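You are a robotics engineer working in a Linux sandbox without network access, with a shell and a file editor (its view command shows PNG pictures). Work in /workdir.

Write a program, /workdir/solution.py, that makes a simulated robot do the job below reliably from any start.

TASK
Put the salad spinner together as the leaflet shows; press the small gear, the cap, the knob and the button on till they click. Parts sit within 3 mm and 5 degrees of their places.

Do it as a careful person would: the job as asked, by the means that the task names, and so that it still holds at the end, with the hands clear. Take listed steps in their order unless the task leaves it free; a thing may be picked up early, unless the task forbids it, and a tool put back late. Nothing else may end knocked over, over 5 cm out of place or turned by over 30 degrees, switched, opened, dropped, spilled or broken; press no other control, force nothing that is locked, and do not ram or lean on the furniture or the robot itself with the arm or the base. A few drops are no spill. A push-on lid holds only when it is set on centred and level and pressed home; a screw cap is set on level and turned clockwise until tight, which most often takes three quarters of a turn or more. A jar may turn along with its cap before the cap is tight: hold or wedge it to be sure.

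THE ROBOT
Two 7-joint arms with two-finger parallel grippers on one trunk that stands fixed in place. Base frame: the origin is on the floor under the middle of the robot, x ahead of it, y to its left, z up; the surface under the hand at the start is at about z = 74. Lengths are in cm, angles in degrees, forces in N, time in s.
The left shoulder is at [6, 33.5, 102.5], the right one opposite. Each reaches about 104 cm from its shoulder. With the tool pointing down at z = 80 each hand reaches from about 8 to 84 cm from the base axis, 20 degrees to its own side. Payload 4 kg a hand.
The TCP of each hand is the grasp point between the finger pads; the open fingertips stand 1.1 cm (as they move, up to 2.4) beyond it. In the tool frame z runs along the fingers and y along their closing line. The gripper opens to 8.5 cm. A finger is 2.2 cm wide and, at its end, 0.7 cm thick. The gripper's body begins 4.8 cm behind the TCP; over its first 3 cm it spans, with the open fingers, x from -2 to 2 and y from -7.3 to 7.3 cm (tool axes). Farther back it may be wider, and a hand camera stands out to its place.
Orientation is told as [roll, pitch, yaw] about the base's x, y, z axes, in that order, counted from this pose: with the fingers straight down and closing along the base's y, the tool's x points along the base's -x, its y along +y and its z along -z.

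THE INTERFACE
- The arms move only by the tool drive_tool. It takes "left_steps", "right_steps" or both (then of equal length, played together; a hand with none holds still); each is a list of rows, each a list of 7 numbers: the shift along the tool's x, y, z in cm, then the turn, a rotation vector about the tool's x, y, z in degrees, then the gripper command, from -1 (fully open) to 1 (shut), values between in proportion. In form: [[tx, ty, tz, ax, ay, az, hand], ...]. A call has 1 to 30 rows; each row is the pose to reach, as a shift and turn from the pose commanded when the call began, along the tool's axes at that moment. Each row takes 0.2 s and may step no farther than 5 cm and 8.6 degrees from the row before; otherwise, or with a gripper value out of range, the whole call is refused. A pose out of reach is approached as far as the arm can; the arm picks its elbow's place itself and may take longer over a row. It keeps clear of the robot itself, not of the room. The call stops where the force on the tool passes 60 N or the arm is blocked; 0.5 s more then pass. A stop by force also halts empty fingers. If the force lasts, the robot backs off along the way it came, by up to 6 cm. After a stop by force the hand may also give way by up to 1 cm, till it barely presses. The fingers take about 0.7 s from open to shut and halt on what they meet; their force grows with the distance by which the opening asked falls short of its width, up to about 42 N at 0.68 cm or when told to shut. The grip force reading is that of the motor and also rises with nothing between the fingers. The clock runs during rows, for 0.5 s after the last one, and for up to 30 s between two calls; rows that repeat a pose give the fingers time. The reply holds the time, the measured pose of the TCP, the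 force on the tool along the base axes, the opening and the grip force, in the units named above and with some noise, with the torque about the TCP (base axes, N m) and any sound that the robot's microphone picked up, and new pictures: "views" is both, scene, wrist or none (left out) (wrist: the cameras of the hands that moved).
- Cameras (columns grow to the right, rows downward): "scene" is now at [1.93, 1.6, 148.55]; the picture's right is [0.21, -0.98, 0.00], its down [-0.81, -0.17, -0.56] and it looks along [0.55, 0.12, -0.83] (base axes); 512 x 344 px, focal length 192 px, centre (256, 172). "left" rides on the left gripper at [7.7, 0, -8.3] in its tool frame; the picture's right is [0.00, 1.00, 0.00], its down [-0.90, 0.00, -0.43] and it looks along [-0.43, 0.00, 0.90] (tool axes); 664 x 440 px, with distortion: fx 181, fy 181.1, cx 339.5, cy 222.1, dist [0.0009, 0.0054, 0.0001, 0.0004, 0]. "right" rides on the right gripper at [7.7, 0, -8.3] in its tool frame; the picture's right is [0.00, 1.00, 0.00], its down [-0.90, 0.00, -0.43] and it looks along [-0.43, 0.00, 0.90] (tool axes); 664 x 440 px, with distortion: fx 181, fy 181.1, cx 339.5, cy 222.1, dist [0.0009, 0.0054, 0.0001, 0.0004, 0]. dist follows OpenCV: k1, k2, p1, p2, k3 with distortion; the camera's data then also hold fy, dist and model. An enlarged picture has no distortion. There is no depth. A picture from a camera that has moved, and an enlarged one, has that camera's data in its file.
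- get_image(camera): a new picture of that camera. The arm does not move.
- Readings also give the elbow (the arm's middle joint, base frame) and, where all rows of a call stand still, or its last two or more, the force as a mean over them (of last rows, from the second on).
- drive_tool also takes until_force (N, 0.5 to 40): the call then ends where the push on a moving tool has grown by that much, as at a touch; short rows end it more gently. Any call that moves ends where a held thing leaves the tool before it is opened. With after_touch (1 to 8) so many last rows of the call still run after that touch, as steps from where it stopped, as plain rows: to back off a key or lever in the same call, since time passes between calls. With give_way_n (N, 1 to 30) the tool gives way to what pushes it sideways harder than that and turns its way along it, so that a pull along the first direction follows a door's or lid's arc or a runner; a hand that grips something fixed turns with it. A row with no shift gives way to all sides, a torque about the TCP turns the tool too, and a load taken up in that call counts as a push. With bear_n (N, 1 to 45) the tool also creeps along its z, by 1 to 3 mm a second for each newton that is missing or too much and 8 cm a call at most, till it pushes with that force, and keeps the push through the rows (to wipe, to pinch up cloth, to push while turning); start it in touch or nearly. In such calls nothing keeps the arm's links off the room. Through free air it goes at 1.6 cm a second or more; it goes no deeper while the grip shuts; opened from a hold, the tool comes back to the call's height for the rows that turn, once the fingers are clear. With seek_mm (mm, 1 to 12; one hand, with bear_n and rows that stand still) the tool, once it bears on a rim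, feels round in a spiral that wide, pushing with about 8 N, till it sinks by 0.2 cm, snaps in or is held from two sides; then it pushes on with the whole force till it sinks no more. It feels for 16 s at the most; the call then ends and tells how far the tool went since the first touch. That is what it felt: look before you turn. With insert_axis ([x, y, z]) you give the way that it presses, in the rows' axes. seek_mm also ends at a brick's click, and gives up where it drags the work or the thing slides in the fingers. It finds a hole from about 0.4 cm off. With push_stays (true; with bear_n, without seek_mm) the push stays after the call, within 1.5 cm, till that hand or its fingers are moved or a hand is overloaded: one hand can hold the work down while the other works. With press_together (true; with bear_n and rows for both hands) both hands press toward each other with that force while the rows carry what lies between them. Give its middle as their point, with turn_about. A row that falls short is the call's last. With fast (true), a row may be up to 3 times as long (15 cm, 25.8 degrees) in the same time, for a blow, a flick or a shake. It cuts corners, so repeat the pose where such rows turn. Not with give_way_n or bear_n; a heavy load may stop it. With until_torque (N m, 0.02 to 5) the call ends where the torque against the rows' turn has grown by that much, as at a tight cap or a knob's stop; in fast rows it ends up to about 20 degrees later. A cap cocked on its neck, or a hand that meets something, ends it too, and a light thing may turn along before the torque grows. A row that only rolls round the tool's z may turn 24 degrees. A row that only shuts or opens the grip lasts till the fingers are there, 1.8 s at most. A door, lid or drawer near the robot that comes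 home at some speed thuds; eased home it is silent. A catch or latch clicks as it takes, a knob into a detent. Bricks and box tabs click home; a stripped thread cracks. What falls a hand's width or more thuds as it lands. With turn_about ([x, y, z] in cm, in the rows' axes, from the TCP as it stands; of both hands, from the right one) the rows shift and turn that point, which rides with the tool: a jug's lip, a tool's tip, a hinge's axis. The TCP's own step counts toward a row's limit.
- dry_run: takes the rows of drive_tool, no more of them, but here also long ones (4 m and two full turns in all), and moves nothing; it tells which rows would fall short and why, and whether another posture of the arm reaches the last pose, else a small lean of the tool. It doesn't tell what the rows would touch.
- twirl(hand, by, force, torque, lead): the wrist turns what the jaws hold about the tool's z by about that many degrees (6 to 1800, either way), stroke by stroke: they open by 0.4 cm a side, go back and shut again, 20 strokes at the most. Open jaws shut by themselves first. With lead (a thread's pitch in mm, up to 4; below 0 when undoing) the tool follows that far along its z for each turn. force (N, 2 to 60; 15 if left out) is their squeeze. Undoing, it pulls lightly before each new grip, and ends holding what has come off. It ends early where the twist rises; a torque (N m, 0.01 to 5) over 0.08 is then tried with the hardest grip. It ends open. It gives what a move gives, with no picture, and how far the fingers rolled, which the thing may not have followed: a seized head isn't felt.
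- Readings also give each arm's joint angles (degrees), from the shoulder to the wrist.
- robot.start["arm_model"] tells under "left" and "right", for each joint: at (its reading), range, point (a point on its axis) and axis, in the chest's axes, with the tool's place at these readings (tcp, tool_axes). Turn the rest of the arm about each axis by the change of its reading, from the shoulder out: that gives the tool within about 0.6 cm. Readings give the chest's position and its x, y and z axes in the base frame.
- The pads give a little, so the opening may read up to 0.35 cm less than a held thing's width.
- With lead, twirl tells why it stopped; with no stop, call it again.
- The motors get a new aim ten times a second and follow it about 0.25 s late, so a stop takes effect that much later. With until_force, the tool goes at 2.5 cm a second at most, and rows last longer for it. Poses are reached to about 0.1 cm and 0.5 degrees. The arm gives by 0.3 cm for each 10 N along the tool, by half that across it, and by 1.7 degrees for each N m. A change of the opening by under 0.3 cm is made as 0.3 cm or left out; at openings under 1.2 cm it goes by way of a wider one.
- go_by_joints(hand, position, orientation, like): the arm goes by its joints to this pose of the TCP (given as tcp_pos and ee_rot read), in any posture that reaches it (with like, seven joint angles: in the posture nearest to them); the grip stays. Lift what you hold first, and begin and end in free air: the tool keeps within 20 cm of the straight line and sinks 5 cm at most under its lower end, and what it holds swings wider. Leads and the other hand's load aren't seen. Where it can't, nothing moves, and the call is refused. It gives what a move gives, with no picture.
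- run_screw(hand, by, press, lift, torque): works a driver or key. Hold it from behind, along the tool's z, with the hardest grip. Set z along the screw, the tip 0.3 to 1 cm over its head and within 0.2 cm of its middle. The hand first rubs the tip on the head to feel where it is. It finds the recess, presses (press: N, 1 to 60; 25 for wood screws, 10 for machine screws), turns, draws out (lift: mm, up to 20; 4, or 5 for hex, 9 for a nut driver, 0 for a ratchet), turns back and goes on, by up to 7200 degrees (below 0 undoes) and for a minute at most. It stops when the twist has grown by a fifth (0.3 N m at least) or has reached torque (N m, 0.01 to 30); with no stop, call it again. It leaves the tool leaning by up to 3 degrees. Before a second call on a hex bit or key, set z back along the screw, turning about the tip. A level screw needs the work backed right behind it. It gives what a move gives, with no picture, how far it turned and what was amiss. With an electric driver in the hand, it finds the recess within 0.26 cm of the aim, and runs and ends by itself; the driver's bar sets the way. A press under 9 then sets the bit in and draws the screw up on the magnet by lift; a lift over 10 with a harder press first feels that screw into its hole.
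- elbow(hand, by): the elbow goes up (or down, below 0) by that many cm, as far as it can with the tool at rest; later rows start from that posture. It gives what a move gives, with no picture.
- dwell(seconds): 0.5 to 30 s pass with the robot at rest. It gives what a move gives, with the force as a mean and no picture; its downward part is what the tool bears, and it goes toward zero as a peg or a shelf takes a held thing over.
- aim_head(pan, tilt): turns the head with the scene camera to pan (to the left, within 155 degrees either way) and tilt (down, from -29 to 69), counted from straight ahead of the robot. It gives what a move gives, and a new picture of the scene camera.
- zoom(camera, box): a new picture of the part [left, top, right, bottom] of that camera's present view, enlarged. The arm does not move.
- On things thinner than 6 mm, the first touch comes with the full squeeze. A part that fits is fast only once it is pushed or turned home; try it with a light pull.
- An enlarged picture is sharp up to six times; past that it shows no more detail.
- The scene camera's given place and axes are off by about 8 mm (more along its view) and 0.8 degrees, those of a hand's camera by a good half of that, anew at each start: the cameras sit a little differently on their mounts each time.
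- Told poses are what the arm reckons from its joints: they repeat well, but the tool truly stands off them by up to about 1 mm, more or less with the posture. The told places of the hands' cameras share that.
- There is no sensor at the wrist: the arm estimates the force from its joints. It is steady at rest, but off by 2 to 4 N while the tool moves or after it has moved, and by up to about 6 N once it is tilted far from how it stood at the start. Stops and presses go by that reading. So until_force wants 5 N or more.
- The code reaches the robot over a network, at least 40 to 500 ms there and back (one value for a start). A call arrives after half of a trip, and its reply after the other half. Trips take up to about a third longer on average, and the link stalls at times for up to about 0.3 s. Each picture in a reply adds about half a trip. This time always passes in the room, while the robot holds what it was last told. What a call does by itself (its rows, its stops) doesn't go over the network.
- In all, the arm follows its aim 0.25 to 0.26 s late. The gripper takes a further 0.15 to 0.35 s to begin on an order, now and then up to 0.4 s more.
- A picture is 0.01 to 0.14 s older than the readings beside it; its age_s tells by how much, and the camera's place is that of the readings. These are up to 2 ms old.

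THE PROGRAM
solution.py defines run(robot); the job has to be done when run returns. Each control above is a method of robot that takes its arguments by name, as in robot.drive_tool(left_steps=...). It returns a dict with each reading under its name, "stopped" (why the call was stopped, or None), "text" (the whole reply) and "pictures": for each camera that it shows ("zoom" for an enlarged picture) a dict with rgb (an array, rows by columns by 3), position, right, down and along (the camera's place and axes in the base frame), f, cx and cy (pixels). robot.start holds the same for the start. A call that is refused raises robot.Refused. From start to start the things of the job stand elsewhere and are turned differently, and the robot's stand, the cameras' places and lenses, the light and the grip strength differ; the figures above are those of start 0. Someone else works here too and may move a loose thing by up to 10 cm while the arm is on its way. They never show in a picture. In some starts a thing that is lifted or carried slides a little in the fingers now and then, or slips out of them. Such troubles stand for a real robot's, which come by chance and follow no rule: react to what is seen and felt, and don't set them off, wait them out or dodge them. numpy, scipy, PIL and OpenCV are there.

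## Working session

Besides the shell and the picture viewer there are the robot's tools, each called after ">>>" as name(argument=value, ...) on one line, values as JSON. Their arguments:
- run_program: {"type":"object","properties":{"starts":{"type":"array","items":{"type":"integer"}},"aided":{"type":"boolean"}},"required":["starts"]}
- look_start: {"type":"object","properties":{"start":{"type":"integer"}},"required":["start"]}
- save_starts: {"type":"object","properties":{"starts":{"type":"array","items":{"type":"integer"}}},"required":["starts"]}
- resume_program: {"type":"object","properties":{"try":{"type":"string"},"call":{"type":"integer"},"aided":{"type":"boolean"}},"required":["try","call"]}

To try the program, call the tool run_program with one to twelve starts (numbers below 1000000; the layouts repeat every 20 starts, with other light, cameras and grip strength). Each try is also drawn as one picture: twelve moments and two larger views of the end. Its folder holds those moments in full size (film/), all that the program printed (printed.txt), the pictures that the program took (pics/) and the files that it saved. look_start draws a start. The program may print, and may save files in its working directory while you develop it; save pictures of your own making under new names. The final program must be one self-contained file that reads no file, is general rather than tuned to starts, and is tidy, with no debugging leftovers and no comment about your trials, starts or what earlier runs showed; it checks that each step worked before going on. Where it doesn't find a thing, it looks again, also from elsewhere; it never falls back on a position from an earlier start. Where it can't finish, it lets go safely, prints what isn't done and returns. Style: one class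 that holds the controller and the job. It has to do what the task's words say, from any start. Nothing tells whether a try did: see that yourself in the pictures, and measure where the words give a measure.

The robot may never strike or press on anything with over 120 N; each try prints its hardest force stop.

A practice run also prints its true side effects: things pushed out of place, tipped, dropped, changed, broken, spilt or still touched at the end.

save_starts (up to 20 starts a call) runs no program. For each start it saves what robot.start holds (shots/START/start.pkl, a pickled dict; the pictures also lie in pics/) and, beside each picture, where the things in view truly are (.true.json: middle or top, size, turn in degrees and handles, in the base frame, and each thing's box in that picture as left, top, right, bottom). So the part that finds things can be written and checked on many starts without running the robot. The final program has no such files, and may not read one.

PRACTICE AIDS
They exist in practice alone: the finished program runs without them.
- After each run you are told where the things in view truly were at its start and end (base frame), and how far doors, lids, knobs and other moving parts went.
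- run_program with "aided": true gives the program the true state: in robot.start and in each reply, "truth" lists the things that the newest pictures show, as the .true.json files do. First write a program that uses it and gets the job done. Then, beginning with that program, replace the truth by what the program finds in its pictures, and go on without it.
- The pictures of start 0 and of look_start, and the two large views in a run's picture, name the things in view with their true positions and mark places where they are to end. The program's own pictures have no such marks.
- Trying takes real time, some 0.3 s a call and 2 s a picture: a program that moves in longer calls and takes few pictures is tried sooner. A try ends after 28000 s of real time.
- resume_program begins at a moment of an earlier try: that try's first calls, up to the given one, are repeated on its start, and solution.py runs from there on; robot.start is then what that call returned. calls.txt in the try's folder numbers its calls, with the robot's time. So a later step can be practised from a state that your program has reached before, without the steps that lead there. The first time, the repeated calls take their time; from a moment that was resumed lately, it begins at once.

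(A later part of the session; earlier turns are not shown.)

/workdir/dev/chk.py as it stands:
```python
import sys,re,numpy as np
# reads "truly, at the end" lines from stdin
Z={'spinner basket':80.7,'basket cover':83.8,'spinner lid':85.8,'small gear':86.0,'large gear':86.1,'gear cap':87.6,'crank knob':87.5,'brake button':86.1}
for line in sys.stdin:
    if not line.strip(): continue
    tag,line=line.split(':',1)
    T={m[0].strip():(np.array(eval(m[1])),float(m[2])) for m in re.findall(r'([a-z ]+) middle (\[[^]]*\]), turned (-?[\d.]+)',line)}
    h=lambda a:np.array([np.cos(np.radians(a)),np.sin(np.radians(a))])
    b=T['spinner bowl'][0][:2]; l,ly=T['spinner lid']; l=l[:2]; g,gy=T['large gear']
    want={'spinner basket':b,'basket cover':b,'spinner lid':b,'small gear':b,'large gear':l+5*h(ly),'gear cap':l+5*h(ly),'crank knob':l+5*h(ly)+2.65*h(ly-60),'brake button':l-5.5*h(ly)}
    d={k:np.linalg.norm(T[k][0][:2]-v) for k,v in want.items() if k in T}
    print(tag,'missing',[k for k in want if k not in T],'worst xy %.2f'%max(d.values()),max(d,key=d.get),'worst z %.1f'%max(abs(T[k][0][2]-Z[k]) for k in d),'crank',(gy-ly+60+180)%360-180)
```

View /workdir/runs/037_start140020/film.png

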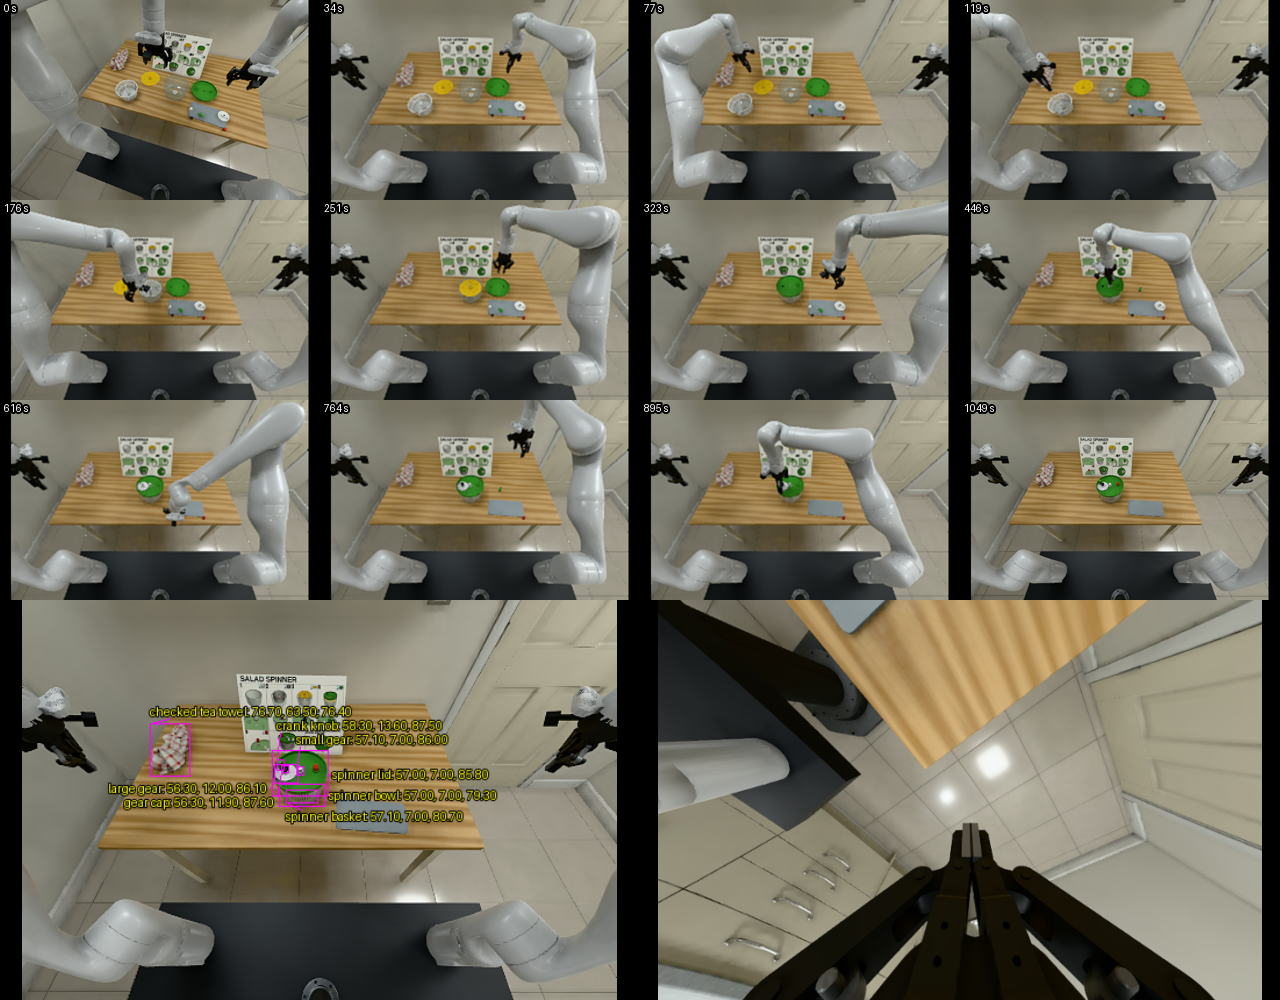

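>>> run_program(starts=[124510,387631,520452,678093,745374,831215,909876,33257,297738,451199])

```text
start 124510: the program ran to its end; ended at 1152 s after 527 calls; force stops 0; side effects: none; picture: runs/038_start124510/film.png
truly, at the start (base frame, cm): spinner bowl middle [58.7, 12.2, 79.3], turned -93.0 degrees; spinner basket middle [48.3, 34.7, 79.7], turned 84.0 degrees; basket cover middle [67.3, 36.6, 74.7], turned -84.0 degrees; spinner lid middle [64.5, -10.8, 75.9], turned -84.0 degrees; large gear middle [47.0, -27.4, 75.8], turned -64.0 degrees; small gear middle [36.0, -20.6, 75.1], turned 53.0 degrees; gear cap middle [40.8, -4.7, 75.4], turned 116.0 degrees; crank knob middle [38.0, -15.4, 75.5], turned 172.0 degrees; brake button middle [46.3, -2.4, 75.0], turned -8.0 degrees; prep board middle [44.9, -17.0, 74.3], turned -96.0 degrees
truly, at the end (base frame, cm): spinner bowl middle [58.8, 12.1, 79.3], turned -93.0 degrees; spinner basket middle [58.7, 12.1, 80.7], turned 17.0 degrees; basket cover middle [58.7, 12.1, 83.8], turned -151.0 degrees; spinner lid middle [58.8, 12.0, 85.8], turned -74.0 degrees; large gear middle [60.1, 7.2, 86.1], turned -133.0 degrees; small gear middle [58.7, 12.1, 86.0], turned -107.0 degrees; gear cap middle [60.1, 7.2, 87.6], turned 75.0 degrees; crank knob middle [58.3, 5.3, 87.5], turned 74.0 degrees; brake button middle [57.3, 17.3, 86.1], turned -33.0 degrees; checked tea towel middle [76.7, 63.5, 76.4], its own corners [[80.3, 58.5, 74.1], [64.6, 65.3, 74.1], [69.2, 56.8, 74.1], [95.3, 70.0, 74.1]], 17% lying open
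The salad spinner is assembled.

start 387631: the program ran to its end; ended at 1063 s after 490 calls; force stops 0; side effects: none; picture: runs/038_start387631/film.png
truly, at the start (base frame, cm): spinner bowl middle [53.6, -1.5, 79.3], turned -175.0 degrees; spinner basket middle [33.2, 8.7, 79.7], turned -170.0 degrees; basket cover middle [55.0, 20.1, 74.7], turned -93.0 degrees; spinner lid middle [56.8, -37.7, 75.9], turned -179.0 degrees; large gear middle [40.1, -42.0, 75.8], turned 67.0 degrees; small gear middle [40.8, -20.3, 75.7], turned 36.0 degrees; gear cap middle [29.7, -25.0, 75.4], turned -120.0 degrees; crank knob middle [27.9, -34.1, 75.4], turned 133.0 degrees; brake button middle [26.8, -30.6, 75.0], turned -87.0 degrees; prep board middle [35.5, -31.2, 74.3], turned -88.0 degrees
truly, at the end (base frame, cm): spinner bowl middle [53.7, -1.4, 79.3], turned -175.0 degrees; spinner basket middle [53.8, -1.4, 80.7], turned 153.0 degrees; basket cover middle [53.7, -1.4, 83.8], turned -160.0 degrees; spinner lid middle [53.7, -1.3, 85.8], turned 169.0 degrees; large gear middle [48.8, -0.3, 86.1], turned 109.0 degrees; small gear middle [53.8, -1.4, 86.0], turned 86.0 degrees; gear cap middle [48.8, -0.3, 87.6], turned -67.0 degrees; crank knob middle [47.9, 2.2, 87.5], turned -33.0 degrees; brake button middle [59.1, -2.4, 86.1], turned -176.0 degrees; checked tea towel middle [66.7, 48.5, 76.4], its own corners [[70.4, 43.5, 74.1], [54.6, 50.3, 74.1], [59.2, 41.8, 74.1], [85.3, 55.0, 74.1]], 17% lying open; prep board middle [35.5, -31.2, 74.3], turned -88.0 degrees
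Trying again: the lid is no longer where it was
The salad spinner is assembled.

start 520452: the program ran to its end; ended at 1053 s after 492 calls; force stops 0; side effects: none; picture: runs/038_start520452/film.png
truly, at the start (base frame, cm): spinner bowl middle [46.9, 12.3, 79.3], turned -75.0 degrees; spinner basket middle [35.5, 36.3, 79.7], turned 103.0 degrees; basket cover middle [57.0, 36.7, 74.7], turned -84.0 degrees; spinner lid middle [54.8, -24.2, 75.9], turned -97.0 degrees; large gear middle [37.4, -27.5, 75.8], turned 3.0 degrees; small gear middle [28.4, -7.8, 75.4], turned 19.0 degrees; gear cap middle [29.2, -11.8, 75.4], turned -55.0 degrees; crank knob middle [44.9, -20.4, 75.0], turned 166.0 degrees; brake button middle [36.6, -15.9, 75.8], turned -179.0 degrees; prep board middle [34.4, -21.0, 74.3], turned -90.0 degrees
truly, at the end (base frame, cm): spinner bowl middle [47.0, 12.4, 79.3], turned -75.0 degrees; spinner basket middle [47.0, 12.4, 80.7], turned 31.0 degrees; basket cover middle [47.0, 12.3, 83.8], turned -156.0 degrees; spinner lid middle [46.9, 12.3, 85.8], turned 78.0 degrees; large gear middle [47.9, 17.2, 86.1], turned 19.0 degrees; small gear middle [47.0, 12.4, 86.0], turned 35.0 degrees; gear cap middle [47.9, 17.2, 87.6], turned 25.0 degrees; crank knob middle [50.4, 18.1, 87.5], turned 94.0 degrees; brake button middle [45.8, 6.9, 86.1], turned 162.0 degrees; checked tea towel middle [66.7, 58.5, 76.4], its own corners [[70.3, 53.5, 74.1], [54.6, 60.3, 74.1], [59.2, 51.8, 74.1], [85.3, 65.0, 74.1]], 17% lying open
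Trying again: a move was stopped: stopped in row 21 (right hand): the held thing left the tool; the commanded pose is now the measured one
The salad spinner is assembled.

start 678093: the program ran to its end; ended at 836 s after 425 calls; force stops 0; side effects: none; picture: runs/038_start678093/film.png
truly, at the start (base frame, cm): spinner bowl middle [51.6, 22.4, 79.3], turned 3.0 degrees; spinner basket middle [32.6, 46.1, 79.7], turned 52.0 degrees; basket cover middle [53.7, 45.8, 74.7], turned -176.0 degrees; spinner lid middle [59.9, -17.9, 75.9], turned -64.0 degrees; large gear middle [35.7, -24.5, 75.8], turned -111.0 degrees; small gear middle [37.5, -2.8, 75.7], turned -94.0 degrees; gear cap middle [28.6, -2.6, 75.4], turned 46.0 degrees; crank knob middle [37.0, -9.3, 76.4], turned -94.0 degrees; brake button middle [28.8, -6.7, 75.8], turned -76.0 degrees; spinner leaflet middle [75.5, 20.0, 87.3], turned -88.0 degrees; prep board middle [33.9, -11.6, 74.3], turned -94.0 degrees
truly, at the end (base frame, cm): spinner bowl middle [51.7, 22.4, 79.3], turned 3.0 degrees; spinner basket middle [51.7, 22.3, 80.7], turned -21.0 degrees; basket cover middle [51.7, 22.2, 83.8], turned 112.0 degrees; spinner lid middle [51.8, 22.3, 85.8], turned -94.0 degrees; large gear middle [51.5, 17.3, 86.1], turned -154.0 degrees; small gear middle [51.7, 22.3, 86.0], turned -93.0 degrees; gear cap middle [51.4, 17.3, 87.6], turned 41.0 degrees; crank knob middle [49.1, 16.2, 87.5], turned -146.0 degrees; brake button middle [52.1, 27.8, 86.1], turned -38.0 degrees; checked tea towel middle [66.7, 68.5, 76.4], its own corners [[70.4, 63.4, 74.1], [54.6, 70.2, 74.1], [59.3, 61.8, 74.1], [85.3, 74.9, 74.1]], 17% lying open
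Trying again: the lid is no longer where it was
The salad spinner is assembled.

start 745374: the program ran to its end; ended at 1065 s after 491 calls; force stops 0; side effects: none; picture: runs/038_start745374/film.png
truly, at the start (base frame, cm): spinner bowl middle [48.1, 5.6, 79.3], turned -105.0 degrees; spinner basket middle [37.3, 33.8, 79.7], turned 122.0 degrees; basket cover middle [62.0, 35.0, 74.7], turned 110.0 degrees; spinner lid middle [55.2, -19.0, 75.9], turned -92.0 degrees; large gear middle [33.1, -29.6, 75.8], turned -46.0 degrees; small gear middle [40.7, -15.1, 75.7], turned 146.0 degrees; gear cap middle [31.1, -7.9, 75.1], turned -1.0 degrees; crank knob middle [37.5, -9.9, 75.7], turned -167.0 degrees; brake button middle [26.0, -15.0, 75.0], turned 82.0 degrees; prep board middle [34.5, -21.5, 74.3], turned -90.0 degrees; spinner leaflet middle [77.8, 1.8, 87.3], turned -89.0 degrees
truly, at the end (base frame, cm): spinner bowl middle [48.2, 5.8, 79.3], turned -105.0 degrees; spinner basket middle [48.2, 5.8, 80.7], turned 44.0 degrees; basket cover middle [48.3, 5.8, 83.8], turned 31.0 degrees; spinner lid middle [48.2, 5.9, 85.8], turned 73.0 degrees; large gear middle [49.6, 10.6, 86.1], turned 14.0 degrees; small gear middle [48.2, 5.8, 86.0], turned -155.0 degrees; gear cap middle [49.6, 10.6, 87.6], turned 75.0 degrees; crank knob middle [52.1, 11.3, 87.5], turned 25.0 degrees; brake button middle [46.6, 0.6, 86.1], turned 157.0 degrees; checked tea towel middle [66.7, 58.5, 76.4], its own corners [[70.3, 53.5, 74.1], [54.6, 60.3, 74.1], [59.2, 51.8, 74.1], [85.3, 65.0, 74.1]], 17% lying open
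The salad spinner is assembled.

start 831215: the program ran to its end; ended at 1057 s after 501 calls; force stops 0; side effects: none; picture: runs/038_start831215/film.png
truly, at the start (base frame, cm): spinner bowl middle [55.9, 7.5, 79.3], turned 16.0 degrees; spinner basket middle [46.4, 30.4, 79.7], turned 91.0 degrees; basket cover middle [65.6, 35.8, 74.7], turned -174.0 degrees; spinner lid middle [64.2, -20.2, 75.9], turned -90.0 degrees; large gear middle [48.1, -26.7, 75.8], turned -62.0 degrees; small gear middle [49.0, -11.8, 75.7], turned 156.0 degrees; gear cap middle [38.6, -24.5, 75.4], turned 159.0 degrees; crank knob middle [48.7, -17.7, 75.7], turned 30.0 degrees; brake button middle [43.0, -17.8, 75.8], turned 50.0 degrees; prep board middle [44.5, -21.5, 74.3], turned -90.0 degrees; spinner leaflet middle [85.2, 3.5, 87.3], turned -89.0 degrees
truly, at the end (base frame, cm): spinner bowl middle [56.0, 7.5, 79.3], turned 16.0 degrees; spinner basket middle [56.1, 7.5, 80.7], turned 33.0 degrees; basket cover middle [56.0, 7.5, 83.8], turned 113.0 degrees; spinner lid middle [56.0, 7.5, 85.8], turned 99.0 degrees; large gear middle [55.2, 12.5, 86.1], turned 36.0 degrees; small gear middle [56.1, 7.5, 86.0], turned -152.0 degrees; gear cap middle [55.2, 12.4, 87.6], turned -96.0 degrees; crank knob middle [57.3, 14.1, 87.5], turned -148.0 degrees; brake button middle [56.9, 2.1, 86.1], turned 34.0 degrees; checked tea towel middle [76.7, 58.5, 76.4], its own corners [[80.3, 53.5, 74.1], [64.6, 60.3, 74.1], [69.2, 51.8, 74.1], [95.3, 65.0, 74.1]], 17% lying open
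Trying again: a move was stopped: stopped in row 5 (right hand): the held thing left the tool; the commanded pose is now the measured one
The salad spinner is assembled.

start 909876: the program ran to its end; ended at 1100 s after 534 calls; force stops 0; side effects: none; picture: runs/038_start909876/film.png
truly, at the start (base frame, cm): spinner bowl middle [46.4, 15.7, 79.3], turned -61.0 degrees; spinner basket middle [28.8, 44.8, 79.7], turned 136.0 degrees; basket cover middle [50.6, 38.7, 74.7], turned -84.0 degrees; spinner lid middle [49.3, -10.2, 75.9], turned -93.0 degrees; large gear middle [32.9, -23.3, 75.8], turned -72.0 degrees; small gear middle [34.8, -3.3, 75.7], turned 100.0 degrees; gear cap middle [27.2, 1.9, 75.1], turned -177.0 degrees; crank knob middle [38.1, -7.0, 75.0], turned 23.0 degrees; brake button middle [20.9, -6.5, 75.0], turned -92.0 degrees; spinner leaflet middle [72.5, 15.0, 87.3], turned -90.0 degrees; prep board middle [29.5, -11.5, 74.3], turned -90.0 degrees
truly, at the end (base frame, cm): spinner bowl middle [46.4, 15.7, 79.3], turned -61.0 degrees; spinner basket middle [46.3, 15.7, 80.7], turned 52.0 degrees; basket cover middle [46.3, 15.8, 83.8], turned -151.0 degrees; spinner lid middle [46.3, 15.7, 85.8], turned -114.0 degrees; large gear middle [44.2, 11.1, 86.1], turned -175.0 degrees; small gear middle [46.3, 15.7, 86.0], turned 77.0 degrees; gear cap middle [44.3, 11.1, 87.6], turned 153.0 degrees; crank knob middle [41.6, 10.9, 87.5], turned 170.0 degrees; brake button middle [48.5, 20.7, 86.1], turned 59.0 degrees; checked tea towel middle [61.7, 68.5, 76.4], its own corners [[65.4, 63.4, 74.1], [49.6, 70.2, 74.1], [54.3, 61.8, 74.1], [80.3, 74.9, 74.1]], 17% lying open
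Trying again: the cap did not click
Trying again: the fingers met something beside the knob
Trying again: a move was stopped: stopped in row 14 (left hand): the held thing left the tool; the commanded pose is now the measured one
Trying again: a move was stopped: stopped in row 24 (left hand): the held thing left the tool; the commanded pose is now the measured one
The salad spinner is assembled.

start 33257: the program ran to its end; ended at 844 s after 441 calls; force stops 0; side effects: none; picture: runs/038_start33257/film.png
truly, at the start (base frame, cm): spinner bowl middle [59.8, 15.3, 79.3], turned -95.0 degrees; spinner basket middle [44.5, 45.0, 79.7], turned -45.0 degrees; basket cover middle [71.7, 46.7, 74.7], turned -91.0 degrees; spinner lid middle [65.7, -7.7, 75.9], turned -93.0 degrees; large gear middle [47.6, -19.6, 75.8], turned 75.0 degrees; small gear middle [49.2, -5.9, 75.7], turned 147.0 degrees; gear cap middle [39.3, -0.9, 75.1], turned 72.0 degrees; crank knob middle [44.9, -7.0, 75.7], turned -169.0 degrees; brake button middle [50.5, 1.4, 75.1], turned 110.0 degrees; prep board middle [44.3, -14.2, 74.3], turned -91.0 degrees; spinner leaflet middle [87.5, 10.3, 87.3], turned -90.0 degrees
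truly, at the end (base frame, cm): spinner bowl middle [59.8, 15.3, 79.3], turned -95.0 degrees; spinner basket middle [59.9, 15.3, 80.7], turned -124.0 degrees; basket cover middle [59.9, 15.2, 83.8], turned -154.0 degrees; spinner lid middle [59.9, 15.3, 85.8], turned -123.0 degrees; large gear middle [57.2, 11.1, 86.1], turned 175.0 degrees; small gear middle [59.9, 15.3, 86.0], turned 127.0 degrees; gear cap middle [57.2, 11.1, 87.6], turned 18.0 degrees; crank knob middle [54.6, 11.3, 87.5], turned -54.0 degrees; brake button middle [62.9, 19.9, 86.1], turned 97.0 degrees; checked tea towel middle [76.7, 68.5, 76.4], its own corners [[80.4, 63.4, 74.1], [64.6, 70.2, 74.1], [69.3, 61.8, 74.1], [95.3, 74.9, 74.1]], 17% lying open
The salad spinner is assembled.

start 297738: the program ran to its end; ended at 896 s after 440 calls; force stops 0; side effects: none; picture: runs/038_start297738/film.png
truly, at the start (base frame, cm): spinner bowl middle [53.9, 13.8, 79.3], turned -2.0 degrees; spinner basket middle [37.1, 39.8, 79.7], turned 151.0 degrees; basket cover middle [61.5, 35.6, 74.7], turned -18.0 degrees; spinner lid middle [60.7, -11.7, 75.9], turned -87.0 degrees; large gear middle [40.1, -23.9, 75.8], turned -88.0 degrees; small gear middle [37.5, -15.3, 75.7], turned -88.0 degrees; gear cap middle [32.9, -13.4, 75.2], turned -178.0 degrees; crank knob middle [41.3, -32.2, 75.0], turned -99.0 degrees; brake button middle [37.0, -7.5, 75.8], turned 31.0 degrees; prep board middle [39.9, -16.9, 74.3], turned -88.0 degrees
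truly, at the end (base frame, cm): spinner bowl middle [50.1, 8.8, 79.3], turned -2.0 degrees; spinner basket middle [50.1, 8.8, 80.7], turned 76.0 degrees; basket cover middle [50.1, 8.8, 83.8], turned -92.0 degrees; spinner lid middle [50.1, 8.8, 85.8], turned 74.0 degrees; large gear middle [51.6, 13.6, 86.1], turned 14.0 degrees; small gear middle [50.1, 8.8, 86.0], turned -30.0 degrees; gear cap middle [51.5, 13.6, 87.6], turned 77.0 degrees; crank knob middle [54.2, 14.3, 87.5], turned 142.0 degrees; brake button middle [48.6, 3.5, 86.1], turned 11.0 degrees; checked tea towel middle [71.7, 63.5, 76.4], its own corners [[75.4, 58.4, 74.1], [59.6, 65.2, 74.1], [64.3, 56.8, 74.1], [90.3, 69.9, 74.1]], 17% lying open
The salad spinner is assembled.

start 451199: the program ran to its end; ended at 1033 s after 484 calls; force stops 0; side effects: none; picture: runs/038_start451199/film.png
truly, at the start (base frame, cm): spinner bowl middle [43.2, 4.7, 79.3], turned 12.0 degrees; spinner basket middle [30.8, 34.3, 79.7], turned 18.0 degrees; basket cover middle [50.4, 29.9, 74.7], turned -90.0 degrees; spinner lid middle [58.6, -28.8, 75.9], turned -66.0 degrees; large gear middle [31.1, -27.7, 75.8], turned 90.0 degrees; small gear middle [22.4, -28.1, 75.4], turned 61.0 degrees; gear cap middle [33.6, -12.6, 75.4], turned -27.0 degrees; crank knob middle [31.1, -17.5, 75.7], turned -62.0 degrees; brake button middle [36.1, -16.8, 75.8], turned -20.0 degrees; prep board middle [29.7, -22.9, 74.3], turned -91.0 degrees; spinner leaflet middle [72.5, 7.1, 87.3], turned -86.0 degrees
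truly, at the end (base frame, cm): spinner bowl middle [43.3, 4.9, 79.3], turned 12.0 degrees; spinner basket middle [43.4, 4.9, 80.7], turned -65.0 degrees; basket cover middle [43.3, 4.8, 83.8], turned -158.0 degrees; spinner lid middle [43.3, 4.9, 85.8], turned 76.0 degrees; large gear middle [44.5, 9.8, 86.1], turned 17.0 degrees; small gear middle [43.4, 4.9, 86.0], turned -80.0 degrees; gear cap middle [44.5, 9.8, 87.6], turned 54.0 degrees; crank knob middle [47.1, 10.6, 87.5], turned 45.0 degrees; brake button middle [42.0, -0.4, 86.1], turned 10.0 degrees; checked tea towel middle [61.7, 58.5, 76.4], its own corners [[65.4, 53.4, 74.1], [49.6, 60.2, 74.1], [54.3, 51.8, 74.1], [80.3, 64.9, 74.1]], 17% lying open
Trying again: there is no way to take the small gear
The salad spinner is assembled.
```

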